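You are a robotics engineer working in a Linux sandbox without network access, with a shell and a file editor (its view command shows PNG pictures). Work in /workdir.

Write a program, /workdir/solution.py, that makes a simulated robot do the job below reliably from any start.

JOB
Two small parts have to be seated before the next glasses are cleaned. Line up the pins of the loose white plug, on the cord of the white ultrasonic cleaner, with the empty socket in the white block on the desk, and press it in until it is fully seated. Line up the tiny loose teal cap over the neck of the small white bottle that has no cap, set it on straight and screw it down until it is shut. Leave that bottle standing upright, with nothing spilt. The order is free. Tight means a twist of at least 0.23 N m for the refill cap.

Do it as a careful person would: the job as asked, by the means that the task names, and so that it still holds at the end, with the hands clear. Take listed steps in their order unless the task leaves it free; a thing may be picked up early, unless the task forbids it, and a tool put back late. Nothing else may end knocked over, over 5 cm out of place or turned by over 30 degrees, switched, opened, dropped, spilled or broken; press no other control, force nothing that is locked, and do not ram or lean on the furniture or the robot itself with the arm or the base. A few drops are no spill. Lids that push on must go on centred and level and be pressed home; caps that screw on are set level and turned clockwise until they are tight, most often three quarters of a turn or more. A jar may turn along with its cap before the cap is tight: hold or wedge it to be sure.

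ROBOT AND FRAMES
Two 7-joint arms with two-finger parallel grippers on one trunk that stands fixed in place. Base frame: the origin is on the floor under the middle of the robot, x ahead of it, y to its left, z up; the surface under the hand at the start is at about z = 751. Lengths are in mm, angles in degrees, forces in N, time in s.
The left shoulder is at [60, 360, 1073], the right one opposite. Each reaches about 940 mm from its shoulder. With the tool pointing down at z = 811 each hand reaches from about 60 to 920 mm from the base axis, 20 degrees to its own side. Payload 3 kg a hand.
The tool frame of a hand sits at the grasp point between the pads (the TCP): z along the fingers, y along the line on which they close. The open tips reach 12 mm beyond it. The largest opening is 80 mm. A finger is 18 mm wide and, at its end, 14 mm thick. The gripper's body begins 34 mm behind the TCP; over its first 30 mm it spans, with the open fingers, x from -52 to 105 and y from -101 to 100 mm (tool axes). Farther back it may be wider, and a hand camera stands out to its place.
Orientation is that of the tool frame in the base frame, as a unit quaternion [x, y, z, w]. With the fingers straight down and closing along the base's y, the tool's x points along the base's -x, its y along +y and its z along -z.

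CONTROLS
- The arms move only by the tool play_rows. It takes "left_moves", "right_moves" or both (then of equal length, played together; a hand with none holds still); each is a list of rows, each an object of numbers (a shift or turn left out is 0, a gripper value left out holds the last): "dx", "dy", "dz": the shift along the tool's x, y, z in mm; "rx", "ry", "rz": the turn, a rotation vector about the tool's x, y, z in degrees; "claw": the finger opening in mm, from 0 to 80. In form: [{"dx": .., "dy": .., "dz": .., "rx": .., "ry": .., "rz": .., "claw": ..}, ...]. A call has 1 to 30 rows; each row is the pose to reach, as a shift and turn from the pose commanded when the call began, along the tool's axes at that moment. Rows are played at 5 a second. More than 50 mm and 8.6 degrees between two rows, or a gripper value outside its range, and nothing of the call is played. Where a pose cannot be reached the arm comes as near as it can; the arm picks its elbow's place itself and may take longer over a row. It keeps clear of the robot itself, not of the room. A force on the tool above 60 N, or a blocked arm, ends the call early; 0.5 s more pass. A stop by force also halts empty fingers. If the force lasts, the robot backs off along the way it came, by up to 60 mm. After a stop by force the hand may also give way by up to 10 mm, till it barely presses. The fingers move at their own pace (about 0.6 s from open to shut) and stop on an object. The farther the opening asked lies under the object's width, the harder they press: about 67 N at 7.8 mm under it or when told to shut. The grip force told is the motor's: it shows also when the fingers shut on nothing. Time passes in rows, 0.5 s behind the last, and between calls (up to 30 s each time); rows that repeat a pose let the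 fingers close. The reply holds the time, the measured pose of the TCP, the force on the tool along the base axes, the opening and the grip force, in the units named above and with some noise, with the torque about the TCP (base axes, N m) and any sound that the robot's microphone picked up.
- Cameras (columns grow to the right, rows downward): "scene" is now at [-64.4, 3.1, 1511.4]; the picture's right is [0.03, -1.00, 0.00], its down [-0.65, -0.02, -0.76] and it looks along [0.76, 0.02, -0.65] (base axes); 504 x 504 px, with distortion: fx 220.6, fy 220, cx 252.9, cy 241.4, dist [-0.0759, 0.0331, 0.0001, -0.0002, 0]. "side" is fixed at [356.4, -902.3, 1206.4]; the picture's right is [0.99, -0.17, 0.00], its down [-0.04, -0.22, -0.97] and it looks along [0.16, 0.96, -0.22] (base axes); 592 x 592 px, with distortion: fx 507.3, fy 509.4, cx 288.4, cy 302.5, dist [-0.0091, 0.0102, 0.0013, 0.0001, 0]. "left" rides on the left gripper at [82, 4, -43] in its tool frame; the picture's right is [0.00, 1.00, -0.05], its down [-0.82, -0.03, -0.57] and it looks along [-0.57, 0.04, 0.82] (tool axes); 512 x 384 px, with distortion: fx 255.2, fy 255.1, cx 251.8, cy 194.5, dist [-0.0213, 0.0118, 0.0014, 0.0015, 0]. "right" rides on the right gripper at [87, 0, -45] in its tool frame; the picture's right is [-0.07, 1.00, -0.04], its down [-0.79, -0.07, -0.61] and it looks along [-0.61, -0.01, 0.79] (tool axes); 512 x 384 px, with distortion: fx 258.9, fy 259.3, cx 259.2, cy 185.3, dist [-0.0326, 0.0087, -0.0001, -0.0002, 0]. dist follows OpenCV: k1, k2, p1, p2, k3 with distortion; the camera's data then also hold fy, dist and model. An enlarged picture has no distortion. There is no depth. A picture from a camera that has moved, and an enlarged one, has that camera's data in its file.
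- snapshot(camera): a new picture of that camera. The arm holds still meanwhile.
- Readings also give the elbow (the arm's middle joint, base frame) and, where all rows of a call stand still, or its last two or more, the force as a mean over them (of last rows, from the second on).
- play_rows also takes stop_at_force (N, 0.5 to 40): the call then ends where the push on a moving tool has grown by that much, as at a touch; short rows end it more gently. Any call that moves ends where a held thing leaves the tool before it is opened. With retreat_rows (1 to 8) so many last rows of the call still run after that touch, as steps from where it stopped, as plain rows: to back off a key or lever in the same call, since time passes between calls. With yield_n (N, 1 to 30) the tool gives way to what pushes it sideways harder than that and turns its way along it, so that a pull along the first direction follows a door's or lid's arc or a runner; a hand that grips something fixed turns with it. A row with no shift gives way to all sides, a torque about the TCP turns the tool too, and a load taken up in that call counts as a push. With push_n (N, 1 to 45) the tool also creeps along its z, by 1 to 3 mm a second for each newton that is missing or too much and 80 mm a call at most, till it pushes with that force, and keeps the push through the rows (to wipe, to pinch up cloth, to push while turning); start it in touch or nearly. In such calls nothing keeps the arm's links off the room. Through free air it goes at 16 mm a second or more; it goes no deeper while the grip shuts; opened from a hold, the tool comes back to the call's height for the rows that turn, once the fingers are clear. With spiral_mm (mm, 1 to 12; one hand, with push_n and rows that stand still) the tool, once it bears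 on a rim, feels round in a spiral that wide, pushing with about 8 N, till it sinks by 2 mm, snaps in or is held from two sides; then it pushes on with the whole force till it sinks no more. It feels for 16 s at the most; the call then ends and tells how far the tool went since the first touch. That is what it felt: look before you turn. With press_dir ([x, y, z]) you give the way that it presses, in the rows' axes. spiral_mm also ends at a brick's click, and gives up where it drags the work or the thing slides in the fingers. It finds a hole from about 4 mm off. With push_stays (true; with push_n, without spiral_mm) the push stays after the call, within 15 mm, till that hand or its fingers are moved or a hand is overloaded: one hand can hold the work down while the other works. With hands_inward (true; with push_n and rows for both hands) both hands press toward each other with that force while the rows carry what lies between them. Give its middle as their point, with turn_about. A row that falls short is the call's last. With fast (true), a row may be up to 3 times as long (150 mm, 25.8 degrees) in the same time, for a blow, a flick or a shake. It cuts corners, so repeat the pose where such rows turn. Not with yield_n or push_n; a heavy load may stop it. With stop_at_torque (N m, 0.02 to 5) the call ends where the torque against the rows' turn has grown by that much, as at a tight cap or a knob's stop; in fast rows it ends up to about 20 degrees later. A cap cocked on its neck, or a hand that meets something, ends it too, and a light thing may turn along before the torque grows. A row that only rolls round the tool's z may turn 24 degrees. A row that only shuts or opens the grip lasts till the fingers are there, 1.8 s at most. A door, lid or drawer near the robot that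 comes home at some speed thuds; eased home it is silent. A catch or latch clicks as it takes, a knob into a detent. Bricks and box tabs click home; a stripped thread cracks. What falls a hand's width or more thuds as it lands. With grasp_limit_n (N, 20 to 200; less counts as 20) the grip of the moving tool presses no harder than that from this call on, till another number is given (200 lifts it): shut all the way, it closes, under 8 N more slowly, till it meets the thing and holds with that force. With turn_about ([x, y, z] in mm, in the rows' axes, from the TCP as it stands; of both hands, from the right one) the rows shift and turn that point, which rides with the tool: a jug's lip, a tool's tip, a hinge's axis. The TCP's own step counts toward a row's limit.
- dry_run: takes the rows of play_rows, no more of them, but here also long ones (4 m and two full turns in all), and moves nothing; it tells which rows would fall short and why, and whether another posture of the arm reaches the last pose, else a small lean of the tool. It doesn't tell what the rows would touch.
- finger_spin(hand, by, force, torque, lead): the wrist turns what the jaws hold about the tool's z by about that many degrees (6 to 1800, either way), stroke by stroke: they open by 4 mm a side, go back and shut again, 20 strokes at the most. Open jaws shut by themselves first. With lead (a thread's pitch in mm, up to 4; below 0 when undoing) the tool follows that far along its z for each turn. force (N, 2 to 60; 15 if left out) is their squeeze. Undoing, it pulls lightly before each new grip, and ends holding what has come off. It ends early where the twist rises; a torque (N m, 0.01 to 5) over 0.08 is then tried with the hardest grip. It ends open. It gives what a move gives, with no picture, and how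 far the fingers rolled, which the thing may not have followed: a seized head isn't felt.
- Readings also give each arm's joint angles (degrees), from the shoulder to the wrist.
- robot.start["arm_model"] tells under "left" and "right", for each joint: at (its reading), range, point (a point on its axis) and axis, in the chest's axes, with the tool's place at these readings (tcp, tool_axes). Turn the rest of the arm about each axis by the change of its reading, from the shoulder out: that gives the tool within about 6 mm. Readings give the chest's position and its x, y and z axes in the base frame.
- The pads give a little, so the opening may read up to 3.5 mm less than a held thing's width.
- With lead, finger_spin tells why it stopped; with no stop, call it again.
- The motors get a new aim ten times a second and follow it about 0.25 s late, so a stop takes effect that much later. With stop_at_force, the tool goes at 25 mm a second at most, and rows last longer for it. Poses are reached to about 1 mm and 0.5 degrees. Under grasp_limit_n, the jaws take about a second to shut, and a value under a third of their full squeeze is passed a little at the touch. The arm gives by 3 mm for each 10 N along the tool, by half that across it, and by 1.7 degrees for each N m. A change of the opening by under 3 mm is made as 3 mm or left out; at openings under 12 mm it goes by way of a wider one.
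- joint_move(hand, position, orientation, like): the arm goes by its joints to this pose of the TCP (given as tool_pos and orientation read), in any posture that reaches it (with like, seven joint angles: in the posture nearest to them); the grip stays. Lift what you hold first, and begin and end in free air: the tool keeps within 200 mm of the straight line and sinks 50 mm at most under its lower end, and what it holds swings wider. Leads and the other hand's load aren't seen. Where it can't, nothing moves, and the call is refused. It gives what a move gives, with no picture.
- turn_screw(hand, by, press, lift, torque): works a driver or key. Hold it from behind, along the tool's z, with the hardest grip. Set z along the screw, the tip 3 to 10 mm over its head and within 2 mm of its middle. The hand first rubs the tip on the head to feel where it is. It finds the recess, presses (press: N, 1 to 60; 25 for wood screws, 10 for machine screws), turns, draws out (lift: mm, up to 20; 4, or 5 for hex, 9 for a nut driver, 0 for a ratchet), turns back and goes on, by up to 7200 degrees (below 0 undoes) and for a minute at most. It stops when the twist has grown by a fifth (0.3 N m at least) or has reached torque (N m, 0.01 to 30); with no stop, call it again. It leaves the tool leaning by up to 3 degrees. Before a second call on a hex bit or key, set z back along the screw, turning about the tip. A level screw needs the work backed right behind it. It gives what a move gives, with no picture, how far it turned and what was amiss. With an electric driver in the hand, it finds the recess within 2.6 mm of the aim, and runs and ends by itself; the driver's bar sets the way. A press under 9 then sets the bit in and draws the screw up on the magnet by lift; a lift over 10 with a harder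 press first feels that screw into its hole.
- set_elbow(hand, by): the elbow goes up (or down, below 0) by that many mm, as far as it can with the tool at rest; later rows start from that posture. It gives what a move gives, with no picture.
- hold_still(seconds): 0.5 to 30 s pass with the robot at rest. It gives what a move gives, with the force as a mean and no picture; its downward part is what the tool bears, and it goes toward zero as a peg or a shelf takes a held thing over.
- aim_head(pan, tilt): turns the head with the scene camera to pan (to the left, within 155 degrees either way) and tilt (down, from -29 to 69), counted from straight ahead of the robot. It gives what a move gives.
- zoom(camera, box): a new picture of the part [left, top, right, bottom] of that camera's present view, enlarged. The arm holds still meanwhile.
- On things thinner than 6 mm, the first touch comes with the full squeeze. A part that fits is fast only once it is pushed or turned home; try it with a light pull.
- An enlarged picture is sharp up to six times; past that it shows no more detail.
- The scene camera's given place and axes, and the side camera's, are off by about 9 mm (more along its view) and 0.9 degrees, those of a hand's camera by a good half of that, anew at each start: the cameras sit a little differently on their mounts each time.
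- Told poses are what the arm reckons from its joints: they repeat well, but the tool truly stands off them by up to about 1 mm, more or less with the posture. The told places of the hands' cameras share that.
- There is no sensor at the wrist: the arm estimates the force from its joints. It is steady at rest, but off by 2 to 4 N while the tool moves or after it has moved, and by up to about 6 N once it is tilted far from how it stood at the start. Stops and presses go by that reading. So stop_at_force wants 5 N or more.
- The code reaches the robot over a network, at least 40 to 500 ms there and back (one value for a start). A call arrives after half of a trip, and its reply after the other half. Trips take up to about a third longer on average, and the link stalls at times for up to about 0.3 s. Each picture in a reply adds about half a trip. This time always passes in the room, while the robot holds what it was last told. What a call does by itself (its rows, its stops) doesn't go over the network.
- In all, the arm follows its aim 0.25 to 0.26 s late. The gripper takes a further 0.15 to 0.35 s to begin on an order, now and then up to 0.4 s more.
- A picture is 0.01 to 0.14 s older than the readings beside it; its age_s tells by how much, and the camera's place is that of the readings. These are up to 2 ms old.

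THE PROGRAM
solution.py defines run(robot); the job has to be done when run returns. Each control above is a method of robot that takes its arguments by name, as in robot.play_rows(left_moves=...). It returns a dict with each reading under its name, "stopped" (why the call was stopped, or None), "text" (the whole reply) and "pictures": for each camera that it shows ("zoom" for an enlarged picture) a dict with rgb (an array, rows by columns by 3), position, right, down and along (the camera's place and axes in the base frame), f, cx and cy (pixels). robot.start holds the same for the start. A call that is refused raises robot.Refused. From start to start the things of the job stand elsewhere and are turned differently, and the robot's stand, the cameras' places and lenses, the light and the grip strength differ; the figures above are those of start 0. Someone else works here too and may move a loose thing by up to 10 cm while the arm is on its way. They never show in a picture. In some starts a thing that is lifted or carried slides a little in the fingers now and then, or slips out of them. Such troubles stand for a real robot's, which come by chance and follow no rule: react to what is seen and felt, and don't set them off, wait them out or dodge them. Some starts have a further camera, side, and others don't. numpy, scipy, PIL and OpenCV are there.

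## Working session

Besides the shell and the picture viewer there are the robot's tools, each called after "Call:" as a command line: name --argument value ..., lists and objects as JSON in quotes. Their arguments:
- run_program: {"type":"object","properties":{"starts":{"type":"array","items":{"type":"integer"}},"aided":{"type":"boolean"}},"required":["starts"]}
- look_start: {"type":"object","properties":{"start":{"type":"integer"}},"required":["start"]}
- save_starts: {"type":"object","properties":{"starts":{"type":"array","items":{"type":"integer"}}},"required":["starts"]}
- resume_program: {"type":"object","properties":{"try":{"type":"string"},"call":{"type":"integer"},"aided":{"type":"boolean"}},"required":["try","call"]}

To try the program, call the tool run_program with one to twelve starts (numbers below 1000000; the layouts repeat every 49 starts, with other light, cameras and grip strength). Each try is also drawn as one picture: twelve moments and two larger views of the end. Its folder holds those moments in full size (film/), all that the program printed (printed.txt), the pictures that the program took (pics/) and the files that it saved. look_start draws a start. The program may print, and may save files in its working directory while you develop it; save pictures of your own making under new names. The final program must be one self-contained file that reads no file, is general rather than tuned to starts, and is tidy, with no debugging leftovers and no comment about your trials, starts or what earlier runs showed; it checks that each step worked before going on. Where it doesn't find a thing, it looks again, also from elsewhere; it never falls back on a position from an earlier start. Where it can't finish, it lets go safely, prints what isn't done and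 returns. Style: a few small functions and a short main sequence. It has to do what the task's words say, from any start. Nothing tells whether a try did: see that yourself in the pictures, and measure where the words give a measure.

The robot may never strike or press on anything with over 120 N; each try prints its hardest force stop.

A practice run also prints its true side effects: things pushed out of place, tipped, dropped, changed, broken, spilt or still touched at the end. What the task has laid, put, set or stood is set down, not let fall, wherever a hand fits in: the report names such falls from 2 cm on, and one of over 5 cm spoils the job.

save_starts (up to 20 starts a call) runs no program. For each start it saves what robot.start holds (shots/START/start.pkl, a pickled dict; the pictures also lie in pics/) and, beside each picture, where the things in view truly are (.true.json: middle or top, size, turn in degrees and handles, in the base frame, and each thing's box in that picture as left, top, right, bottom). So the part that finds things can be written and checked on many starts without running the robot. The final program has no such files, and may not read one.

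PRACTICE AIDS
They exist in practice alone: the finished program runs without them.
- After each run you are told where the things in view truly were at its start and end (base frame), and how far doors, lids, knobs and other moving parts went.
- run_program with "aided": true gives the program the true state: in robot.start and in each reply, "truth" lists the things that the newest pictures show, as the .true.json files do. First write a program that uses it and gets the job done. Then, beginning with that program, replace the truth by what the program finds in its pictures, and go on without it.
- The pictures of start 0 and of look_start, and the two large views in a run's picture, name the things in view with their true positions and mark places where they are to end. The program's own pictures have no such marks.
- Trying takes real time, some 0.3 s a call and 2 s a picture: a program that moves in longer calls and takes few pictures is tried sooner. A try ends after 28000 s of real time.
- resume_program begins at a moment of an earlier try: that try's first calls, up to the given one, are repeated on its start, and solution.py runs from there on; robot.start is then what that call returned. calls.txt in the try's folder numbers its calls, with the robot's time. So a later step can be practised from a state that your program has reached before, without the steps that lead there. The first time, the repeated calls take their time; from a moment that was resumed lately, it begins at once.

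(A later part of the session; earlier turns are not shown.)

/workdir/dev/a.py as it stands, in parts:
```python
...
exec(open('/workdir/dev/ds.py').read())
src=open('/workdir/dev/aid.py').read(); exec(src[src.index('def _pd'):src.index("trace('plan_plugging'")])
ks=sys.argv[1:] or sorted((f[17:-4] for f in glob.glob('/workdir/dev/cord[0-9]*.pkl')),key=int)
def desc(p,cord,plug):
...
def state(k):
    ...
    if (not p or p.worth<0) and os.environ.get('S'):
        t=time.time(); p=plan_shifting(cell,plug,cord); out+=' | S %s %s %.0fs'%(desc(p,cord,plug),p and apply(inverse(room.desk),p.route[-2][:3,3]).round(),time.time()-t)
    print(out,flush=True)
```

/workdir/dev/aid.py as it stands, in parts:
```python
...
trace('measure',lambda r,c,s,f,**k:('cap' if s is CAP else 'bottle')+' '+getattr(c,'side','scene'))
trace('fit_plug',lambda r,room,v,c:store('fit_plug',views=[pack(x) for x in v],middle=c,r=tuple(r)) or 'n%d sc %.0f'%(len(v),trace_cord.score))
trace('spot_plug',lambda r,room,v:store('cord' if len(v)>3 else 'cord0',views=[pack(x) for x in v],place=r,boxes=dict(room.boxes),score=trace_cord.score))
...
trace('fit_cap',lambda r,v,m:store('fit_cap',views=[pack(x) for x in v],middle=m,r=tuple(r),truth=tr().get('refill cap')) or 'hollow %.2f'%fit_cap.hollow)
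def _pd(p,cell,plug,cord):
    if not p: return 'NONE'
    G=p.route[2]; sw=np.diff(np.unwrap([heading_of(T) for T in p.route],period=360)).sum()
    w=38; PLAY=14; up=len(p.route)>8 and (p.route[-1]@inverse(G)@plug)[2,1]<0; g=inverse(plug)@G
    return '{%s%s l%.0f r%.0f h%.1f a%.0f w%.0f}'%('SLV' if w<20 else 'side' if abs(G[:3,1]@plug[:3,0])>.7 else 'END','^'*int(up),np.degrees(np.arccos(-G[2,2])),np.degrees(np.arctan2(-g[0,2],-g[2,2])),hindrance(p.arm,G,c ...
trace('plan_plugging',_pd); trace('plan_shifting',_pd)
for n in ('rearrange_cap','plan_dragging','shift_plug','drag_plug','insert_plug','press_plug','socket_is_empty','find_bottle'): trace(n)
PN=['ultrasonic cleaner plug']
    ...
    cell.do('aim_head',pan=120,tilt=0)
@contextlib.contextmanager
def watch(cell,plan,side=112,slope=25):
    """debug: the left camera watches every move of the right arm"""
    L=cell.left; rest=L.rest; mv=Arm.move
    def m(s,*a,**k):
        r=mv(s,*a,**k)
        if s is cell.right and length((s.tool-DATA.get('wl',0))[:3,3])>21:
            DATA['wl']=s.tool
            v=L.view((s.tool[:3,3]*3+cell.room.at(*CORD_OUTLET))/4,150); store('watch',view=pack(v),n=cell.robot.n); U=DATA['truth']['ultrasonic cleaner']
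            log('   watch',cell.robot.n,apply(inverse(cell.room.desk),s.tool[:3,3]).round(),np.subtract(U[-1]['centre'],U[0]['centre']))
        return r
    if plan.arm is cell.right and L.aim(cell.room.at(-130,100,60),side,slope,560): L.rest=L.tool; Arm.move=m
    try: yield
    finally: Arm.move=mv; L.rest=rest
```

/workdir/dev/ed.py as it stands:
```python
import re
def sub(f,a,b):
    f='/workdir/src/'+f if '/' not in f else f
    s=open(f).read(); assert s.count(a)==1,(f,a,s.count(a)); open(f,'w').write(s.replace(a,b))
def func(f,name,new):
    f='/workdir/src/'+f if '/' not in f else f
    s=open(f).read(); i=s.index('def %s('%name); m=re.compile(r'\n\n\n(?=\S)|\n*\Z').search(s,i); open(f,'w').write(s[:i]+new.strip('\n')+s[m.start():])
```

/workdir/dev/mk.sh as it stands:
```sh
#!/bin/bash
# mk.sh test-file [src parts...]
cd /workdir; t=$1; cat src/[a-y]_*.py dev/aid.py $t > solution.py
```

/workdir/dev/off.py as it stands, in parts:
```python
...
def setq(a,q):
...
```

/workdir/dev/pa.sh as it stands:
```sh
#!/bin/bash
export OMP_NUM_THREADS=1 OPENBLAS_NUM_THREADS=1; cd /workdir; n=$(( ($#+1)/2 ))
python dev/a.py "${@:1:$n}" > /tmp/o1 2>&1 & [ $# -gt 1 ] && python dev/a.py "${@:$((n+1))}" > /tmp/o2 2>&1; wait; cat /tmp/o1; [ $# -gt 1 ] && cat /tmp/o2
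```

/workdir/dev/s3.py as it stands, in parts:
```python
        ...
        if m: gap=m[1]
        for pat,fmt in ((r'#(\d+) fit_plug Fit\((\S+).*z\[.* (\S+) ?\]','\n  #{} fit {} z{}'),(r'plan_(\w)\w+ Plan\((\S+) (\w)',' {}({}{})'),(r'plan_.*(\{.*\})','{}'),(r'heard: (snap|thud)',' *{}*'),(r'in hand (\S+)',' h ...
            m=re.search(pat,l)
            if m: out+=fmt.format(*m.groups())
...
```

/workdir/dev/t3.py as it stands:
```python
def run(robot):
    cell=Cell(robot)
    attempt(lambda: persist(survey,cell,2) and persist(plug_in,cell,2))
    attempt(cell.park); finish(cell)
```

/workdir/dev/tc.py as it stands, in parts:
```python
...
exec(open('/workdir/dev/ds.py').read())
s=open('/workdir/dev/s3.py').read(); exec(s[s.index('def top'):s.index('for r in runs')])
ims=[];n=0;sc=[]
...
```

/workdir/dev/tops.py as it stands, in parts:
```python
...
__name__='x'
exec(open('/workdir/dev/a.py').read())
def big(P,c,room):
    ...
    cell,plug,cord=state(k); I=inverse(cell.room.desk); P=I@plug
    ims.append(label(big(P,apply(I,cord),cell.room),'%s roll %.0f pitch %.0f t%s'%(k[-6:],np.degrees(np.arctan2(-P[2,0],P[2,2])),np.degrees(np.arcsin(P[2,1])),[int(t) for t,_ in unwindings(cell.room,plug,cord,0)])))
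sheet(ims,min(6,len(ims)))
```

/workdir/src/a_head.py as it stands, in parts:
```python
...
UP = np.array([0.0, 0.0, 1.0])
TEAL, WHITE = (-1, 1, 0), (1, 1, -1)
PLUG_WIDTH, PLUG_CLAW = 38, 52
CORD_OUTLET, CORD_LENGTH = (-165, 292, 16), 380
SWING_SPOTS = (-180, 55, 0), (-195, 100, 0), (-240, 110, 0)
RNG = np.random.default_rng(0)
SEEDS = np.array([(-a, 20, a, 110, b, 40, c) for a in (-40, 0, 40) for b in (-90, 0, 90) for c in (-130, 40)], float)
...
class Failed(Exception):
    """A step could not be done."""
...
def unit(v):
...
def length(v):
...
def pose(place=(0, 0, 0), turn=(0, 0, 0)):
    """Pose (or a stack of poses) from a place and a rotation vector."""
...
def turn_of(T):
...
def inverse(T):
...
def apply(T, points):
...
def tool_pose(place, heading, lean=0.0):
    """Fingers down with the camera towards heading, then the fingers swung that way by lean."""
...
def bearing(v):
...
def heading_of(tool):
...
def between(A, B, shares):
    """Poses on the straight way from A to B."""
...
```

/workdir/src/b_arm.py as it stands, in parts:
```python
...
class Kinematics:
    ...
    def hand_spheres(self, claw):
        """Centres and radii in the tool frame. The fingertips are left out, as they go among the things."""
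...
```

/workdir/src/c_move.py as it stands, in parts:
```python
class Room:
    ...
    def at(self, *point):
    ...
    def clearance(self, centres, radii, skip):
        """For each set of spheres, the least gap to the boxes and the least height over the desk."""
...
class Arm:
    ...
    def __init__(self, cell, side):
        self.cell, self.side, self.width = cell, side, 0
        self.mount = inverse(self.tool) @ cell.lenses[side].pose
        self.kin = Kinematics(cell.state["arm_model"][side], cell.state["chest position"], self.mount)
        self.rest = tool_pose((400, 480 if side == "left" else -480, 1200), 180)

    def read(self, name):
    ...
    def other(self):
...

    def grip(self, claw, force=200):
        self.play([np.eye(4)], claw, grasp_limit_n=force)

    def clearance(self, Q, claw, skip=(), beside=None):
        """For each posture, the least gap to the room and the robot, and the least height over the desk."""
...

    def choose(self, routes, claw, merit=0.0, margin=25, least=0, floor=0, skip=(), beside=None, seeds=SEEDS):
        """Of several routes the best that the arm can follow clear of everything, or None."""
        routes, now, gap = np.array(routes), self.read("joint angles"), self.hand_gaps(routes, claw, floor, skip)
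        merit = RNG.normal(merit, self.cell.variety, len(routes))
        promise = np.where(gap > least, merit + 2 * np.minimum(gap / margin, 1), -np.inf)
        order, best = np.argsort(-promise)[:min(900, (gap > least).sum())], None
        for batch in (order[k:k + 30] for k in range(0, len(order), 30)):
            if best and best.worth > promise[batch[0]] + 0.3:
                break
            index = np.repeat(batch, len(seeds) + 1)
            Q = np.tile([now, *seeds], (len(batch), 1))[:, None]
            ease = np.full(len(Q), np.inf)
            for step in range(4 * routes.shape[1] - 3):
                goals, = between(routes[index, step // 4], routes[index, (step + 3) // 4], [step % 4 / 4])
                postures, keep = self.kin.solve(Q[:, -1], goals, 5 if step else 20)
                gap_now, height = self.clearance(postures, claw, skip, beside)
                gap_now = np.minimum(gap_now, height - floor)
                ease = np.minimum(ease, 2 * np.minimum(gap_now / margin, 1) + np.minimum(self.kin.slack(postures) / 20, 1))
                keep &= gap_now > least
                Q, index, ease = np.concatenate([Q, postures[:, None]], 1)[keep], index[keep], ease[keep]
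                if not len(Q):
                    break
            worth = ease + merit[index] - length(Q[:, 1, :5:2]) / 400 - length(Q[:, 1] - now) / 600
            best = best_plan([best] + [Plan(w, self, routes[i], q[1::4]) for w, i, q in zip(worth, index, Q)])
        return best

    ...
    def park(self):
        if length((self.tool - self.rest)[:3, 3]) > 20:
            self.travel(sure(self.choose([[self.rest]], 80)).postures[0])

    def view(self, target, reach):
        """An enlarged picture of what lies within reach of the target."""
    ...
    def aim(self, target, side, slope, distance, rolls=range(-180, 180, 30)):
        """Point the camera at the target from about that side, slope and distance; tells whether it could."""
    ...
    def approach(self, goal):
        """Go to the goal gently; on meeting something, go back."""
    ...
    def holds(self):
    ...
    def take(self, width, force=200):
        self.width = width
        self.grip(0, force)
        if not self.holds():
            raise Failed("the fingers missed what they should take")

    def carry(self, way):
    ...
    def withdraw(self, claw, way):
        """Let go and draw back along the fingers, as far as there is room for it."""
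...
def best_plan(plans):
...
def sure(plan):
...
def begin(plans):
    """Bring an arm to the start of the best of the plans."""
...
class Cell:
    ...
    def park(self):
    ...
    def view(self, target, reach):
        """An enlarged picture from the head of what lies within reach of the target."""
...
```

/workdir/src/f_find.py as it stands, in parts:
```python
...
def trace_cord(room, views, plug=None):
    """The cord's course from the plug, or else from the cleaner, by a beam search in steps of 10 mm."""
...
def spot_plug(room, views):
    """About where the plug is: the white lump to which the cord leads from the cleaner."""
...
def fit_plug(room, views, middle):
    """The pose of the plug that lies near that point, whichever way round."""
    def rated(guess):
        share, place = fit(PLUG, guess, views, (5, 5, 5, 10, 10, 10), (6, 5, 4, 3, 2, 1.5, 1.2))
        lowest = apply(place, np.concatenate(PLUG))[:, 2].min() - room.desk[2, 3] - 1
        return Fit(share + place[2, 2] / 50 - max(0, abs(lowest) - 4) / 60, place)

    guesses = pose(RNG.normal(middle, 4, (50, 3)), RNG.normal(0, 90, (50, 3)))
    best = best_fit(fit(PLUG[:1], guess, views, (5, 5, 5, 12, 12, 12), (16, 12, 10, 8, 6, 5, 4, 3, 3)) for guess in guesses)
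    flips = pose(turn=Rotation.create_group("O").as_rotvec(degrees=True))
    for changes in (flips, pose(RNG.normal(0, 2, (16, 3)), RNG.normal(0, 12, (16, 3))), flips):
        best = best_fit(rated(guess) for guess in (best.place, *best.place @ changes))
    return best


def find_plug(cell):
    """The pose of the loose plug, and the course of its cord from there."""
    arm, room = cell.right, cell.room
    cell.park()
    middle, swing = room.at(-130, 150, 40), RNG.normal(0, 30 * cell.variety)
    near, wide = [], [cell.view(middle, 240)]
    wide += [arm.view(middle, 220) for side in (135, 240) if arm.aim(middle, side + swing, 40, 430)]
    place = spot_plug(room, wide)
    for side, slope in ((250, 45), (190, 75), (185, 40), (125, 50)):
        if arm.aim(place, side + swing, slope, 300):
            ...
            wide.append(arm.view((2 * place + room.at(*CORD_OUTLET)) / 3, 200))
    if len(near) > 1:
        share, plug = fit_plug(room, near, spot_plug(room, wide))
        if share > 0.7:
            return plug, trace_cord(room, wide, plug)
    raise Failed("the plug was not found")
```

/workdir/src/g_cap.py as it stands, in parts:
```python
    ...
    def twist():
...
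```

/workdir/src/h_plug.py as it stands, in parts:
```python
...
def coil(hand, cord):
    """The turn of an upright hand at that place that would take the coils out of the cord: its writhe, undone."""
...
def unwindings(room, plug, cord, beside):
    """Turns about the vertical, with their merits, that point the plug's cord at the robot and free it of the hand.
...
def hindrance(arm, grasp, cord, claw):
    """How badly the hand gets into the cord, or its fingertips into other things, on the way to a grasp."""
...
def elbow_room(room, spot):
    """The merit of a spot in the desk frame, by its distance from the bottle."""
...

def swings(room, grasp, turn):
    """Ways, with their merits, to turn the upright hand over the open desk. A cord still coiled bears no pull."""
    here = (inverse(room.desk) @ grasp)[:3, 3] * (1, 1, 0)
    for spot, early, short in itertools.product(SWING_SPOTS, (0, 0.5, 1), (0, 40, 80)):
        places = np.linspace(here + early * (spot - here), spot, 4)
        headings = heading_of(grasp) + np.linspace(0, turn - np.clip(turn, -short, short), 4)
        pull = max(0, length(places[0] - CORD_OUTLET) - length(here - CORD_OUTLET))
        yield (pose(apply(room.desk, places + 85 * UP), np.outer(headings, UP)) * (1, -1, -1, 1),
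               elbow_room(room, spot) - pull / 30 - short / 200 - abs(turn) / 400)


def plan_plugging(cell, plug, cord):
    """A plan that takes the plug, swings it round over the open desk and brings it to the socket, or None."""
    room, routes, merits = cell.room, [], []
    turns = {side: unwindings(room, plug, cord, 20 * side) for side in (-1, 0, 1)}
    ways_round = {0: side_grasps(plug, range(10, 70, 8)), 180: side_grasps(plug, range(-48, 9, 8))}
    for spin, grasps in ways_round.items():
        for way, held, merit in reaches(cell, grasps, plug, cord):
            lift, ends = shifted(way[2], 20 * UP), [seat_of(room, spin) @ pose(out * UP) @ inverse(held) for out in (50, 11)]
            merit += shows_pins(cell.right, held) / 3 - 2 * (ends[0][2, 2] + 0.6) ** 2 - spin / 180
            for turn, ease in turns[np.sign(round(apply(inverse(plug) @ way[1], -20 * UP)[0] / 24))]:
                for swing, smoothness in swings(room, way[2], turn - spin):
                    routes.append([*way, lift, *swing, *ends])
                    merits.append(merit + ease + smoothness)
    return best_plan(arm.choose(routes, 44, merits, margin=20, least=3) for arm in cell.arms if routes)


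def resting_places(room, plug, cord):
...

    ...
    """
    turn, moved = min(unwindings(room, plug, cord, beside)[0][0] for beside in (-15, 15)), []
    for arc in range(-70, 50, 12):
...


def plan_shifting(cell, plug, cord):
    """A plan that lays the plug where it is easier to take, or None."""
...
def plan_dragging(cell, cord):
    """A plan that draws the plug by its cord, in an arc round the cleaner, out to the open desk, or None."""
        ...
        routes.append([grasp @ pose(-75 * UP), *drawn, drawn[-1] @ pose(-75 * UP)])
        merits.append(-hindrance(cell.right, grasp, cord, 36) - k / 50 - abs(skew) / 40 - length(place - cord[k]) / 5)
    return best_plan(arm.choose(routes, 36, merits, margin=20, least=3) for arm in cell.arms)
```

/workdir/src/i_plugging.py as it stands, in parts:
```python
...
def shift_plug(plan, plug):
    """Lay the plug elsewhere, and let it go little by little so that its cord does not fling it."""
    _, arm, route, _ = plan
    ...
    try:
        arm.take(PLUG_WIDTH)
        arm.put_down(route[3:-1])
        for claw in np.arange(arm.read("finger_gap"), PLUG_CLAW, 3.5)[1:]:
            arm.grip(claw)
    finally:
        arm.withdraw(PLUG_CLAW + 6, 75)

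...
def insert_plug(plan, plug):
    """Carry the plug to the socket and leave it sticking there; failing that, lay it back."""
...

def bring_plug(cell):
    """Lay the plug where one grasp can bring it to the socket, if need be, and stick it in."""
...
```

View /tmp/m.png

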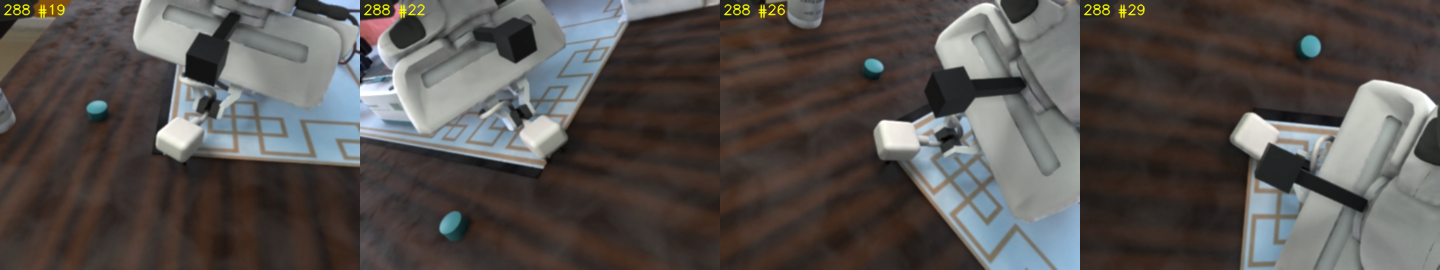

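```bash
cd /workdir && cat > /tmp/e.py <<'E'
exec(open('/workdir/dev/ed.py').read())
sub('c_move.py','''skip=(), beside=None, seeds=SEEDS):
        """Of several routes the best that the arm can follow clear of everything, or None."""''','''skip=(), beside=None, until=99, seeds=SEEDS):
        """Of several routes the best that the arm can follow clear of everything, or None.

        The other arm stands in the posture beside, else as it is now, until that pose of the route is reached.
        """''')
sub('c_move.py','self.clearance(postures, claw, skip, beside)','self.clearance(postures, claw, skip, beside if step <= 4 * until else np.zeros(7))')
func('h_plug.py','unwindings','''
def unwinding(room, plug, cord, beside):
    """The turn about the vertical that undoes the cord's coils and points it at the robot.

    beside tells where the hand comes down, as the cord may arch right over the plug.
    """
    turns = np.arange(-720, 721, 360) - bearing(plug[:3, 1] @ room.desk[:3, :3])
    return turns[abs(turns - coil(apply(plug, (beside, 0, 0)), cord)).argmin()]
''')
func('h_plug.py','swings','''
def swings(room, grasp, turn):
    """Ways, with their merits, to turn the upright hand over the open desk. A cord still coiled bears no pull.

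    A wide turn to the right can also be spared, by drawing the coil up and out into a twist.
    """
    def poses(places, turns):
        return pose(apply(room.desk, places), np.outer(heading_of(grasp) + turns, UP)) * (1, -1, -1, 1)

    here = (inverse(room.desk) @ grasp)[:3, 3] * (1, 1, 0)
    for spot, early, short in itertools.product(SWING_SPOTS, (0, 0.5, 1), (0, 40, 80)):
        places = np.linspace(here + early * (spot - here), spot, 4)
        pull = max(0, length(places[0] - CORD_OUTLET) - length(here - CORD_OUTLET))
        yield (poses(places + 85 * UP, np.linspace(0, turn - np.clip(turn, -short, short), 4)),
               elbow_room(room, spot) - pull / 30 - short / 200 - abs(turn) / 400)
    if turn < -120:
        places = (-220, 150, 100), (-225, 165, 300), (-215, 75, 245), (-170, 10, 170)
        yield poses(places, np.linspace(0, turn + 360, 4)), elbow_room(room, (-220, 150, 0)) - 2
''')
sub('h_plug.py','turns = {side: unwindings(room','turns = {side: unwinding(room')
sub('h_plug.py','''            for turn, ease in turns[np.sign(round(apply(inverse(plug) @ way[1], -20 * UP)[0] / 24))]:
                for swing, smoothness in swings(room, way[2], turn - spin):
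                    routes.append([*way, lift, *swing, *ends])
                    merits.append(merit + ease + smoothness)
    return best_plan(arm.choose(routes, 44, merits, margin=20, least=3) for arm in cell.arms if routes)
''','''            turn = turns[np.sign(round(apply(inverse(plug) @ way[1], -20 * UP)[0] / 24))]
            for swing, ease in swings(room, way[2], turn - spin):
                routes.append([*way, lift, *swing, *ends])
                merits.append(merit + ease)
    return cell.right.choose(routes, 44, merits, margin=20, least=3, until=2) if routes else None


def pinches(cell, plug, cord):
    """Ways to take the cord just behind the plug that leave the other hand room at the plug, and their merits."""
    centres, radii = cell.left.kin.hand_spheres(PLUG_CLAW)
    taker = apply(plug @ tool_pose((0, 0, 0), 90, -50) @ pose(-7 * UP), centres)
    for k, heading, lean in itertools.product(range(9, 22, 3), range(0, 360, 12), range(-56, 57, 8)):
        grasp = tool_pose(np.maximum(cord[k], (-np.inf, -np.inf, cell.room.desk[2, 3] + 18)), heading, lean)
        x, y, z = apply(inverse(grasp), np.r_[cord[k + 12:], apply(plug, np.concatenate(PLUG))]).T
        skew = abs(unit(cord[k + 2] - cord[k - 2]) @ grasp[:3, 1])
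        gap = (cdist(apply(grasp, centres), taker) - radii - radii[:, None]).min()
        if skew < 0.3 and gap > 0 and not ((abs(x) < 12) & (abs(y) < 32) & (z < 14)).any():
            yield grasp, min(gap, 30) / 15 - hindrance(cell.left, grasp, cord, CORD_CLAW) - 3 * skew - k / 15


def plan_unhooking(cell, plug, cord):
    """A plan for the left hand that turns the plug by its cord out from under that cord, or None."""
    room, routes, merits = cell.room, [], []
    if max(unwinding(room, plug, cord, beside) for beside in (-25, 25)) < 200:
        return None
    for grasp, merit in pinches(cell, plug, cord):
        level = pose(36 * UP, (bearing(plug[:3, 1]) - 90) * UP) @ pose(turn=(22, 0, 0)) @ inverse(plug) @ grasp
        tilts = pose(turn=turn_of(np.array(between(grasp, level, np.linspace(0, 1, 4)))))
        for x, turn in itertools.product((-170, -200, -235), (150, 180, 210)):
            places = np.linspace(grasp[:3, 3] + 10 * UP, room.at(x, 95, level[2, 3]), 4)
            swing = pose(places, np.linspace(0 * UP, turn * UP, 4)) @ tilts
            routes.append([grasp @ pose(-75 * UP), grasp, *swing, swing[-1] @ pose(-75 * UP)])
            merits.append(merit + elbow_room(room, (x, 95, 0)) + turn / 100)
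    return cell.left.choose(routes, CORD_CLAW, merits, margin=20, least=3) if routes else None
''')
sub('h_plug.py','min(unwindings(room, plug, cord, beside)[0][0] for','min(unwinding(room, plug, cord, beside) for')
sub('a_head.py','PLUG_WIDTH, PLUG_CLAW = 38, 52','PLUG_WIDTH, PLUG_CLAW, CORD_WIDTH, CORD_CLAW = 38, 52, 6.5, 32')
sub('h_plug.py','grasp, cord, 36)','grasp, cord, CORD_CLAW)'); sub('h_plug.py','routes, 36,','routes, CORD_CLAW,')
func('i_plugging.py','drag_plug','''
@contextlib.contextmanager
def holding_cord(plan):
    """Take the cord, carry it as planned and hold it there for the time being."""
    _, arm, route, _ = begin([plan])
    arm.grip(CORD_CLAW)
    arm.approach(route[1])
    try:
        arm.take(CORD_WIDTH, 30)
        arm.carry(route[2:-1])
        yield
    finally:
        if arm.read("finger_gap") < CORD_CLAW / 2:
            arm.withdraw(CORD_CLAW, 75)


def drag_plug(plan):
    with holding_cord(plan):
        plan.arm.withdraw(CORD_CLAW, 75)
''')
sub('i_plugging.py','''        arm.take(PLUG_WIDTH)
        arm.carry(route[3:-1])
''','''        arm.take(PLUG_WIDTH)
        if arm.other.holds():
            arm.other.withdraw(CORD_CLAW, 75)
            arm.other.park()
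        arm.carry(route[3:-1])
''')
func('i_plugging.py','bring_plug','''
def hand_over(plan, plug):
    """Hold the plug out by its cord with the left hand, for the right one to take it to the socket."""
    cell, route = plan.arm.cell, plan.route
    place = (route[-2] @ inverse(route[1]) @ plug)[:3, 3]
    with holding_cord(plan):
        views = [cell.right.view(place, 70) for side in (200, 240, 280, 320) if cell.right.aim(place, side, 40, 300)]
        plug = fit_plug(cell.room, views, place)
        cord = np.linspace(apply(plug, (0, -40, 2)), cell.room.at(*CORD_OUTLET), 100)
        insert_plug(sure(plan_plugging(cell, plug, cord)), plug)


def bring_plug(cell):
    """Lay the plug where it can be taken to the socket, if need be, and stick it in."""
    for moves in range(4):
        plug, cord = find_plug(cell)
        cell.right.park()
        direct = plan_plugging(cell, plug, cord)
        if direct and direct.worth > -1.5 * (moves + 1):
            return insert_plug(direct, plug)
        if unhooking := plan_unhooking(cell, plug, cord):
            return hand_over(unhooking, plug)
        if shift := plan_shifting(cell, plug, cord):
            shift_plug(shift, plug)
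        elif direct:
            return insert_plug(direct, plug)
        else:
            drag_plug(plan_dragging(cell, cord))
    raise Failed("the plug could not be laid within reach")
''')
sub('c_move.py','''        if length((self.tool - self.rest)[:3, 3]) > 20:''','''        if length((self.tool - self.rest)[:3, 3]) > 20 and not self.holds():''')
sub('f_find.py','''    guesses = pose(RNG.normal(middle, 4, (50, 3))''','''    if len(views) < 2:
        raise Failed("the plug could not be seen from two sides")
    guesses = pose(RNG.normal(middle, 4, (50, 3))''')
sub('f_find.py','''*best.place @ changes))
    return best
''','''*best.place @ changes))
    fit_plug.last = best  # DEBUG
    if best.share < 0.7:
        raise Failed("the plug was not found")
    return best.place
''')
sub('f_find.py','''    if len(near) > 1:
        share, plug = fit_plug(room, near, spot_plug(room, wide))
        if share > 0.7:
            return plug, trace_cord(room, wide, plug)
    raise Failed("the plug was not found")
''','''    plug = fit_plug(room, near, spot_plug(room, wide))
    return plug, trace_cord(room, wide, plug)
''')
A='/workdir/dev/aid.py'
sub(A,"middle=c,r=tuple(r)) or 'n%d sc %.0f'%(len(v),trace_cord.score))","middle=c,r=tuple(fit_plug.last)) or 'share %.2f n%d sc %.0f'%(fit_plug.last.share,len(v),getattr(trace_cord,'score',0)))")
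sub(A,"'plan_dragging',","'plan_dragging','plan_unhooking',")
sub(A,"'^'*int(up),","'^'*int(up)+'H'*int(p.route[5][2,3]>950),")
sub('/workdir/dev/s3.py',r"(r'#(\d+) fit_plug Fit\((\S+).*z\[.* (\S+) ?\]','\n  #{} fit {} z{}')",r"(r'#(\d+) fit_plug .*z\[.* (\S+) *\].*share (\S+)','\n  #{} z{} fit {}')")
sub('/workdir/dev/tops.py',"[int(t) for t,_ in unwindings(cell.room,plug,cord,0)]","[int(unwinding(cell.room,plug,cord,b)) for b in (-25,25)]")
sub('/workdir/dev/a.py',"    print(out,flush=True)","""        p=plan_unhooking(cell,plug,cord)
        if p:
            g=inverse(plug)@p.route[1]; out+=' | U %.1f %s z%s x%.1f w%.0f'%(p.worth,g[:3,3].round(),g[:3,2],g[1,0],np.diff(np.unwrap([heading_of(T) for T in p.route],period=360)).sum())
            setq(cell.left,p.postures[-2]); P=p.route[-2]@inverse(g); c=np.linspace(apply(P,(0,-40,2)),room.at(*CORD_OUTLET),100); out+=' then '+desc(plan_plugging(cell,P,c),c,P)
    print(out,flush=True)""")
E
python /tmp/e.py; S=1 dev/pa.sh 060_start260:0 060_start260:1 060_start262:0 060_start263:0 060_start263:1 060_start269:0 060_start269:1 060_start277:0 060_start277:2 060_start282:0 060_start282:3 060_start288:0 060_start288:2 0 36 39 | sed 's/060_start//'
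```

```text
260:0 roll -2 D NONE 0s | S NONE None 0s
260:1 roll -0 D -0.5 r {sideH l25 r9 h0.0 a0 w96} [0 shelf end#11:17] 2s | S 1.4 r {side l25 r9 h0.0 a0 w-28} [0 shelf end#11:17] [-209.  133.   37.] 1s
262:0 roll -37 D -2.5 r {side^ l32 r0 h2.1 a-0 w-371} [2 floor#10:15] 7s | S -1.2 l {END l31 r50 h0.0 a0 w30} [2 floor#10:32] [-161.  172.   51.] 2s
263:0 roll -0 D NONE 0s | S 1.2 r {END l53 r-50 h0.0 a-0 w-62} [5 cleaner#27:20] [-221.   89.   44.] 1s | U 3.1 [  3. -70.  20.] z[ 0.19 -0.12 -0.97] x0.7 w210 then 1.7 r {side l36 r0 h0.0 a0 w96} [7 shelf#27:59]
263:1 roll 1 D NONE 0s | S 0.9 r {END l53 r-50 h0.0 a-0 w-38} [2 floor#10:21] [-204.   56.   44.] 1s | U 3.8 [ -1. -68.  22.] z[-0.28 -0.11 -0.95] x0.7 w210 then 1.6 r {side l28 r0 h0.0 a-0 w116} [7 shelf#27:59]
269:0 roll -2 D -8.3 r {sideH l57 r-12 h6.3 a-4 w66} [8 floor#22:13] 1s | S -0.8 r {side l23 r5 h1.8 a-0 w9} [5 cleaner#19:23] [-214.  185.   37.] 1s
269:1 roll 0 D 0.3 r {side l2 r-0 h0.4 a0 w-284} [9 shelf#30:22] 1s
277:0 roll -0 D -10.7 r {side^H l13 r6 h5.9 a24 w-99} [8 floor#22:13] 4s | S -2.9 r {side l55 r18 h2.4 a0 w20} [4 cleaner#22:8] [-215.  172.   37.] 1s
277:2 roll -36 D -3.1 r {side l13 r24 h2.2 a0 w-268} [9 block#0:18] 2s | S -0.5 l {END l37 r60 h0.0 a0 w-2} [2 cleaner#22:4] [-210.  152.   41.] 1s
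282:0 roll -1 D NONE 1s | S 0.9 l {END l47 r40 h0.0 a0 w-14} [2 floor#2:20] [-191.  132.   46.] 1s | U 2.8 [ -4. -63.  34.] z[-0.32 -0.2  -0.92] x0.7 w210 then NONE
282:3 roll -3 D NONE 0s | S 1.2 l {END l46 r40 h0.0 a0 w-38} [2 floor#2:21] [-211.  108.   46.] 1s | U 3.5 [ -0. -64.  37.] z[ 0.26 -0.19 -0.95] x0.7 w211 then 0.9 r {side l28 r0 h0.0 a0 w166} [4 shelf#27:59]
288:0 roll 4 D NONE 1s | S 1.5 r {END l46 r-50 h0.0 a0 w2} [5 floor#10:24] [-223.   99.   44.] 1s | U 3.8 [  2. -62.  26.] z[ 0.06 -0.02 -1.  ] x0.8 w211 then 1.0 r {side l28 r0 h0.0 a-0 w120} [6 floor#0:94]
288:2 roll 3 D NONE 0s | S 1.2 r {END l45 r-40 h0.0 a0 w2} [2 floor#10:21] [-206.   91.   46.] 1s
0 roll -1 D -3.3 r {sideH l60 r24 h2.3 a0 w74} [2 floor#20:11] 2s | S 0.8 l {END l51 r50 h0.0 a0 w-2} [5 floor#2:24] [-184.  157.   44.] 1s
36 roll 70 D NONE 0s | S 1.0 r {END l20 r-50 h0.0 a0 w26} [0 shelf#26:19] [-192.  156.   44.] 1s
39 roll -1 D -5.1 r {side^H l5 r1 h3.8 a-0 w-118} [0 shelf#26:13] 2s | S -3.5 r {side l55 r18 h1.6 a0 w-4} [0 lamp#28:5] [-180.  176.   39.] 1s
```

```bash
cd /workdir && cat > /tmp/e.py <<'E'
exec(open('/workdir/dev/ed.py').read())
sub('c_move.py','cell, side, 0\n','cell, side, np.inf\n')
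sub('c_move.py','''    def grip(self, claw, force=200):
''','''    def grip(self, claw, force=200):
        self.width = np.inf
''')
sub('c_move.py','''        self.width = width
        self.grip(0, force)
''','''        self.grip(0, force)
        self.width = width
''')
E
python /tmp/e.py; cat > /tmp/q.py <<'E'
__name__='x'
exec(open('/workdir/dev/a.py').read())
for k in ks:
    cell,plug,cord=state(k); room=cell.room; print(len(list(pinches(cell,plug,cord))),[unwinding(room,plug,cord,b) for b in (-25,25)]); p=plan_unhooking(cell,plug,cord)
    if not p: continue
    g=inverse(plug)@p.route[1]; P=p.route[-2]@inverse(g); c=np.linspace(apply(P,(0,-40,2)),room.at(*CORD_OUTLET),100)
    print((inverse(room.desk)@P).round(2),p.postures.round()); q=plan_plugging(cell,P,c); print(desc(q,c,P))
    setq(cell.left,p.postures[-2]); print(cell.right.clearance(q.postures,44))
E
python /tmp/q.py 060_start282:0 060_start288:2
```

```text
176 [np.float64(375.94391620443196), np.float64(-344.05608379556804)]
[[  -0.24   -0.9     0.36 -305.08]
 [   0.97   -0.23    0.09   81.19]
 [   0.      0.37    0.93   36.  ]
 [   0.      0.      0.      1.  ]] [[ 26.  22.  14. 130. -55.  36. -58.]
 [ 27.  32.   9. 125. -64.  31. -52.]
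 [ 26.  31.  10. 125. -63.  31. -53.]
 [ 28.  42.  12. 101. -23.  60. -21.]
 [ 25.  45.  10.  95.   8.  58.  24.]
 [ 31.  41.   7. 107.  34.  26.  71.]
 [ 29.  31.   5. 112.  32.  32.  72.]]
2.7 r {side l12 r-0 h0.0 a-0 w166} [9 lamp#29:33]
(array([-18.22,  -6.63, -15.29, -16.58, -23.59, -29.24, -50.82, -51.63, -27.59, -11.81]), array([149.18,  82.67,  51.37,  71.37,  94.  ,  94.  ,  94.  ,  94.  ,  64.61,  64.61]))
95 [np.float64(325.19162355153543), np.float64(-394.80837644846457)]
```

```bash
cd /workdir && cat > /tmp/e.py <<'E'
exec(open('/workdir/dev/ed.py').read())
func('h_plug.py','plan_unhooking','''
def plan_unhooking(cell, plug, cord):
    """Where the cord doubles back over the plug: a plan for the left hand to turn the plug out from under it."""
    room, routes, merits = cell.room, [], []
    if unwinding(room, plug, cord, -40) < 200:
        return None
    leftwards = (-90 - bearing(plug[:3, 1] @ room.desk[:3, :3])) % 360
    turns = {leftwards - 360 * (unwinding(room, plug, cord, beside) < 0) for beside in (-25, 8)}
    for grasp, merit in pinches(cell, plug, cord):
        level = pose(36 * UP, (bearing(plug[:3, 1]) - 90) * UP) @ pose(turn=(22, 0, 0)) @ inverse(plug) @ grasp
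        tilts = pose(turn=turn_of(np.array(between(grasp, level, np.linspace(0, 1, 4)))))
        for x, turn, short in itertools.product((-170, -200, -235), turns, (0, 20, 40)):
            places = np.linspace(grasp[:3, 3] + 10 * UP, room.at(x, 95, level[2, 3]), 4)
            swing = pose(places, np.linspace(0, turn - short * np.sign(turn), 4)[:, None] * UP) @ tilts
            routes.append([grasp @ pose(-75 * UP), grasp, *swing, swing[-1] @ pose(-75 * UP)])
            merits.append(merit + elbow_room(room, (x, 95, 0)) - short / 60)
    return cell.left.choose(routes, CORD_CLAW, merits, margin=20, least=3) if routes else None
''')
sub('/workdir/dev/a.py',"        t=time.time(); p=plan_shifting","        if os.environ['S']=='1': t=time.time(); p=plan_shifting")
E
python /tmp/e.py; S=2 dev/pa.sh 060_start263:0 060_start263:1 060_start277:0 060_start282:0 060_start282:1 060_start282:3 060_start282:5 060_start288:0 060_start288:1 060_start288:2 0 36 39 057_start221:0 | sed 's/060_start//'
```

```text
263:0 roll -0 D NONE 0s | U 1.0 [  3. -70.  20.] z[ 0.19 -0.12 -0.97] x0.7 w216 then 1.8 r {side l36 r0 h0.0 a-0 w90} [7 shelf#27:59]
263:1 roll 1 D NONE 0s | U 1.3 [ -1. -68.  22.] z[-0.28 -0.11 -0.95] x0.7 w215 then 1.6 r {side l28 r0 h0.0 a-0 w110} [6 shelf end#26:62]
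277:0 roll -0 D -10.7 r {side^H l13 r6 h5.9 a24 w-99} [8 floor#22:13] 4s | U 0.2 [  1. -74.  17.] z[-0.1   0.49 -0.86] x0.8 w1 then 2.5 r {side l20 r0 h0.0 a0 w70} [9 block#1:31]
282:0 roll -1 D NONE 0s | U 0.1 [ -4. -63.  34.] z[-0.32 -0.2  -0.92] x0.7 w246 then NONE
282:1 roll 0 D NONE 0s | U 1.9 [ -6. -66.  31.] z[-0.03 -0.07 -1.  ] x-1.0 w-83 then 1.9 r {side l28 r0 h0.0 a-0 w90} [7 shelf#27:59]
282:3 roll -3 D NONE 0s | U 2.2 [ -0. -64.  37.] z[-0.6   0.12 -0.79] x0.7 w-73 then 2.7 r {side l28 r0 h0.0 a0 w90} [7 cleaner#2:84]
282:5 roll -1 D -4.6 r {sideH l13 r7 h1.2 a24 w37} [2 shelf#28:13] 1s | U 1.5 [ -3. -66.  34.] z[-0.56  0.13 -0.82] x0.8 w-75 then 2.4 r {side l28 r0 h0.0 a0 w90} [7 shelf#27:59]
288:0 roll 4 D NONE 1s | U 2.0 [ -1. -65.  19.] z[-0.14  0.17 -0.97] x0.7 w238 then 2.7 r {side l28 r0 h0.0 a0 w90} [4 shelf end#26:46]
288:1 roll 4 D NONE 0s
288:2 roll 3 D NONE 0s
0 roll -1 D -3.3 r {sideH l60 r24 h2.3 a0 w74} [2 floor#20:11] 2s | U 2.4 [ -4. -38.  43.] z[-0.07  0.42 -0.9 ] x-0.8 w-42 then 2.7 r {side l28 r0 h0.0 a0 w90} [7 cleaner#2:84]
36 roll 70 D NONE 0s
39 roll -1 D -5.1 r {side^H l5 r1 h3.8 a-0 w-118} [0 shelf#26:13] 2s
057_start221:0 roll 43 D -5.7 r {side^ l59 r-34 h3.1 a0 w124} [8 floor#22:6] 3s
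```

```bash
cd /workdir && cat > /tmp/e.py <<'E'
exec(open('/workdir/dev/ed.py').read())
func('h_plug.py','plan_unhooking','''
def plan_taking_over(cell, plug, beside=None):
    """A plan for a plug that the left hand holds out by its cord, or None."""
    return plan_plugging(cell, plug, np.linspace(apply(plug, (0, -40, 2)), cell.room.at(*CORD_OUTLET), 100), beside)


def plan_unhooking(cell, plug, cord):
    """Where the cord doubles back over the plug: a plan for the left hand to turn the plug out from under it."""
    room, plans = cell.room, []
    grasps = list(pinches(cell, plug, cord)) if unwinding(room, plug, cord, -40) > 200 else []
    upright = pose(36 * UP, (bearing(plug[:3, 1]) - 90) * UP) @ pose(turn=(22, 0, 0)) @ inverse(plug)
    leftwards = (-90 - bearing(plug[:3, 1] @ room.desk[:3, :3])) % 360
    turns = {leftwards - 360 * (unwinding(room, plug, cord, beside) < 0) for beside in (-25, 12)}
    for x, turn, short in itertools.product((-170, -220), turns, (0, 20, 40)):
        routes = []
        for grasp, _ in grasps:
            places = np.linspace(grasp[:3, 3] + 10 * UP, room.at(x, 95, (upright @ grasp)[2, 3]), 4)
            tilts = pose(turn=turn_of(np.array(between(grasp, upright @ grasp, np.linspace(0, 1, 4)))))
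            swing = pose(places, np.linspace(0, turn - short * np.sign(turn), 4)[:, None] * UP) @ tilts
            routes.append([grasp @ pose(-75 * UP), grasp, *swing, swing[-1] @ pose(-75 * UP)])
        merits = [merit + elbow_room(room, (x, 95, 0)) - short / 60 for _, merit in grasps]
        plans.append(cell.left.choose(routes, CORD_CLAW, merits, margin=20, least=3))
    for plan in sorted(filter(None, plans), key=lambda plan: -plan.worth):
        if plan_taking_over(cell, plan.route[-2] @ inverse(plan.route[1]) @ plug, plan.postures[-2]):
            return plan
    return None
''')
sub('h_plug.py','def plan_plugging(cell, plug, cord):','def plan_plugging(cell, plug, cord, beside=None):')
sub('h_plug.py','least=3, until=2) if routes else None','least=3, beside=beside, until=2)')
sub('h_plug.py','for arm in cell.arms if routes)','for arm in cell.arms)')
sub('h_plug.py','90, -50)','90, -62)'); sub('h_plug.py','min(gap, 30) / 15','min(gap, 40) / 20')
sub('c_move.py','''        routes, now, gap = np''','''        if not routes:
            return None
        routes, now, gap = np''')
sub('i_plugging.py','''        cord = np.linspace(apply(plug, (0, -40, 2)), cell.room.at(*CORD_OUTLET), 100)
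        insert_plug(sure(plan_plugging(cell, plug, cord)), plug)''','''        insert_plug(sure(plan_taking_over(cell, plug)), plug)''')
sub('/workdir/dev/aid.py','def _pd(p,cell,plug,cord):','def _pd(p,cell,plug,cord,*a):')
E
python /tmp/e.py; S=2 dev/pa.sh 060_start263:0 060_start277:0 060_start282:0 060_start282:1 060_start288:0 060_start288:1 060_start288:2 0 | sed 's/060_start//'
```

```text
263:0 roll -0 D NONE 0s | U 2.8 [  4. -67.  12.] z[-0.02 -0.04 -1.  ] x-1.0 w-144 then 2.1 r {side l28 r0 h0.0 a0 w90} [6 shelf end#22:90]
277:0 roll -0 D -10.7 r {side^H l13 r6 h5.9 a24 w-99} [8 floor#22:13] 4s | U 0.2 [  1. -74.  17.] z[-0.1   0.49 -0.86] x0.8 w21 then 1.2 r {side l12 r5 h0.0 a0 w72} [4 shelf end#26:19]
282:0 roll -1 D NONE 1s | U 1.8 [ -4. -63.  34.] z[-0.57  0.11 -0.81] x0.7 w-74 then 2.2 r {side l28 r0 h0.0 a0 w90} [7 shelf#27:59]
282:1 roll 0 D NONE 0s | U 2.4 [ -6. -66.  31.] z[-0.03 -0.07 -1.  ] x-1.0 w-83 then 1.9 r {side l28 r0 h0.0 a0 w90} [7 shelf#27:59]
288:0 roll 4 D NONE 1s | U 2.0 [  2. -62.  26.] z[ 0.06 -0.02 -1.  ] x0.8 w241 then 1.2 r {side l28 r0 h0.0 a0 w90} [6 cleaner#2:94]
288:1 roll 4 D NONE 0s
288:2 roll 3 D NONE 0s
0 roll -1 D -3.3 r {sideH l60 r24 h2.3 a0 w74} [2 floor#20:11] 2s | U 2.6 [ -4. -38.  43.] z[-0.07  0.42 -0.9 ] x-0.8 w-42 then 2.7 r {side l28 r0 h0.0 a0 w90} [7 cleaner#2:84]
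```

```bash
cd /workdir && dev/mk.sh dev/t3.py
```

```text
(no output)
```

Call:
run_program --starts '[263,282,288]' --aided true

```text
start 263: the program ran to its end; ended at 488 s after 317 calls; force stops 0; side effects: none; picture: runs/062_start263/film.png
truly, at the start (base frame, mm): ultrasonic cleaner plug middle [631.0, 20.0, 764.0], turned -33.0 degrees; socket middle [796.0, -62.0, 822.0], turned -87.0 degrees; refill bottle middle [342.0, 104.0, 794.0], turned -75.0 degrees; keyboard middle [779.0, 270.0, 1032.0], turned -81.0 degrees; cleaner lid middle [587.0, 322.0, 836.0], turned to -0.0 degrees (shut 0.0, open 98.0); cleaner start button middle [529.0, 258.0, 826.0], slid to -0.0 (shut 0.0, open 2.0); ultrasonic cleaner middle [576.0, 321.0, 785.0], turned -87.0 degrees; reading glasses middle [730.0, 231.0, 765.0], turned -79.0 degrees; ultrasonic cleaner cord middle [629.0, 64.0, 772.0]; refill cap middle [507.0, 623.0, 843.0], turned -91.0 degrees; reading glasses right temple middle [799.0, 308.0, 764.0], turned to 0.0 degrees (shut 88.0, open 0.0); lens brush middle [605.0, 539.0, 750.0], turned 15.0 degrees
truly, at the end (base frame, mm): ultrasonic cleaner plug middle [782.0, -62.0, 822.0], turned -87.0 degrees; socket middle [796.0, -62.0, 822.0], turned -87.0 degrees; refill bottle middle [342.0, 104.0, 794.0], turned -75.0 degrees; refill cap middle [507.0, 623.0, 843.0], turned -91.0 degrees; cleaner lid middle [587.0, 322.0, 836.0], turned to -0.0 degrees (shut 0.0, open 98.0); empty refill bottle middle [507.0, 623.0, 796.0], turned -91.0 degrees
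truly, parts that move: cleaner lid turns from 0 (shut) to 98 (open) degrees: -0 at the start, -0 to -0 on the way, -0 at the end; cleaner start button slides from 0 (shut) to 2 (open) mm: -0 at the start, -0 to -0 on the way, -0 at the end; reading glasses right temple turns from 88 (shut) to 0 (open) degrees: 0 at the start, 0 to 0 on the way, 0 at the end; reading glasses left temple turns from 84 (shut) to 0 (open) degrees: 0 at the start, 0 to 0 on the way, 0 at the end; desk lamp switch slides from 0 (shut) to 2 (open) mm: -0 at the start, -0 to -0 on the way, -0 at the end; top pedestal drawer slides from 0 (shut) to 455 (open) mm: 0 at the start, 0 to 0 on the way, 0 at the end; middle pedestal drawer slides from 0 (shut) to 455 (open) mm: 0 at the start, 0 to 0 on the way, 0 at the end
plug_in, try 1: the pins did not find the holes

start 282: the program ran to its end; ended at 364 s after 221 calls; force stops 0; side effects: none; picture: runs/062_start282/film.png
truly, at the start (base frame, mm): ultrasonic cleaner plug middle [582.0, 34.0, 760.0], turned -102.0 degrees; socket middle [825.0, -130.0, 819.0], turned -86.0 degrees; refill bottle middle [426.0, 176.0, 791.0], turned 172.0 degrees; keyboard middle [797.0, 194.0, 1027.0], turned -84.0 degrees; cleaner lid middle [614.0, 252.0, 832.0], turned to -0.0 degrees (shut 0.0, open 98.0); cleaner start button middle [556.0, 188.0, 823.0], slid to -0.0 (shut 0.0, open 2.0); ultrasonic cleaner cord middle [591.0, 59.0, 778.0]; refill cap middle [424.0, -40.0, 746.0], turned -30.0 degrees; refill cap middle [535.0, 534.0, 840.0], turned -61.0 degrees; ultrasonic cleaner middle [603.0, 251.0, 781.0], turned -86.0 degrees; monitor screen middle [887.0, 592.0, 1246.0], turned to -0.0 degrees (shut 0.0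, open 15.0); empty refill bottle middle [535.0, 534.0, 792.0], turned -61.0 degrees
truly, at the end (base frame, mm): ultrasonic cleaner plug middle [606.0, -52.0, 756.0], turned -61.0 degrees; socket middle [825.0, -130.0, 819.0], turned -86.0 degrees; refill bottle middle [426.0, 176.0, 791.0], turned 172.0 degrees; refill cap middle [535.0, 534.0, 840.0], turned -61.0 degrees; measuring jug middle [337.0, 615.0, 811.0], turned -77.0 degrees; empty refill bottle middle [535.0, 534.0, 792.0], turned -61.0 degrees
truly, parts that move: cleaner lid turns from 0 (shut) to 98 (open) degrees: -0 at the start, -0 to -0 on the way, -0 at the end; cleaner start button slides from 0 (shut) to 2 (open) mm: -0 at the start, -0 to -0 on the way, -0 at the end; monitor screen turns from 0 (shut) to 15 (open) degrees: -0 at the start, -0 to -0 on the way, -0 at the end; reading glasses left temple turns from 84 (shut) to 0 (open) degrees: 0 at the start, 0 to 0 on the way, 0 at the end; desk lamp switch slides from 0 (shut) to 2 (open) mm: -0 at the start, -0 to -0 on the way, -0 at the end; reading glasses right temple turns from 88 (shut) to 0 (open) degrees: 0 at the start, 0 to 0 on the way, 0 at the end; top pedestal drawer slides from 0 (shut) to 455 (open) mm: 0 at the start, 0 to 0 on the way, 0 at the end; upper controller button slides from 0 (shut) to 2 (open) mm: -0 at the start, -0 to -0 on the way, -0 at the end
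plug_in, try 1: the plug was not found
plug_in, try 2: the plug was not found

start 288: the program ran to its end; ended at 366 s after 251 calls; force stops 0; side effects: none; picture: runs/062_start288/film.png
truly, at the start (base frame, mm): ultrasonic cleaner plug middle [621.0, -76.0, 780.0], turned -66.0 degrees; socket middle [841.0, -188.0, 837.0], turned -96.0 degrees; refill bottle middle [349.0, -60.0, 809.0], turned 92.0 degrees; cleaner start button middle [627.0, 169.0, 841.0], slid to -0.0 (shut 0.0, open 2.0); cleaner lid middle [694.0, 223.0, 850.0], turned to -0.0 degrees (shut 0.0, open 98.0); keyboard middle [865.0, 136.0, 1047.0], turned -94.0 degrees; ultrasonic cleaner middle [683.0, 224.0, 800.0], turned -96.0 degrees
truly, at the end (base frame, mm): ultrasonic cleaner plug middle [827.0, -187.0, 837.0], turned -97.0 degrees; socket middle [841.0, -188.0, 837.0], turned -96.0 degrees; refill bottle middle [349.0, -60.0, 809.0], turned 92.0 degrees; refill cap middle [655.0, 532.0, 858.0], turned -94.0 degrees; measuring jug middle [534.0, 678.0, 830.0], turned -114.0 degrees
truly, parts that move: cleaner start button slides from 0 (shut) to 2 (open) mm: -0 at the start, -0 to -0 on the way, -0 at the end; cleaner lid turns from 0 (shut) to 98 (open) degrees: -0 at the start, -0 to -0 on the way, -0 at the end; reading glasses left temple turns from 84 (shut) to 0 (open) degrees: 0 at the start, 0 to 0 on the way, 0 at the end; desk lamp switch slides from 0 (shut) to 2 (open) mm: -0 at the start, -0 to -0 on the way, -0 at the end; reading glasses right temple turns from 88 (shut) to 0 (open) degrees: 0 at the start, 0 to 0 on the way, 0 at the end; top pedestal drawer slides from 0 (shut) to 455 (open) mm: 0 at the start, 0 to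 0 on the way, 0 at the end
plug_in, try 1: the plug was not found
```

```bash
cd /workdir && python dev/s3.py 062
```

```text
062_start263:
  #94 z0.95 fit 0.92 p(2.17r){side l28 r0 h0.0 a0 w90} u(2.87l)
  #134 z0.83 fit 0.94 p(-1.24r){side l36 r42 h0.0 a0 w124} c0.98 c0.98 h0.91 touch20.0 spiral15.7 h0.91 touch20.0 spiral16.1 h0.9 touch19.7 spiral15.7 !the pins did not find th g52.0
  #240 z0.89 fit 0.98 p(3.01r){side l9 r-0 h0.0 a0 w50} c0.98 c0.9 h0.97 touch5.5 in4.7 insert touch13.3 *snap* press
  cleaner [0. 0. 0.]
062_start282:
  #89 z0.87 fit 0.92 p(1.48r){side l28 r0 h0.0 a0 w90} u(1.79l) !the plug was not found g32.3
  #171 z0.87 fit 0.91 p(1.85r){side l28 r9 h0.0 a0 w102} u(2.33l) !the plug was not found g32.3
  cleaner [0. 0. 0.]
062_start288:
  #96 z1. fit 0.92 p(2.07r){side l28 r0 h0.0 a0 w90} u(2.32l) !the plug was not found g32.2
  #175 z0.88 fit 0.90 p(1.63r){side l3 r1 h0.0 a-0 w260} c0.93 c0.95 h0.94 touch12.2 in7.0 insert touch12.8 *snap* press
  cleaner [-2. -1.  0.]
```

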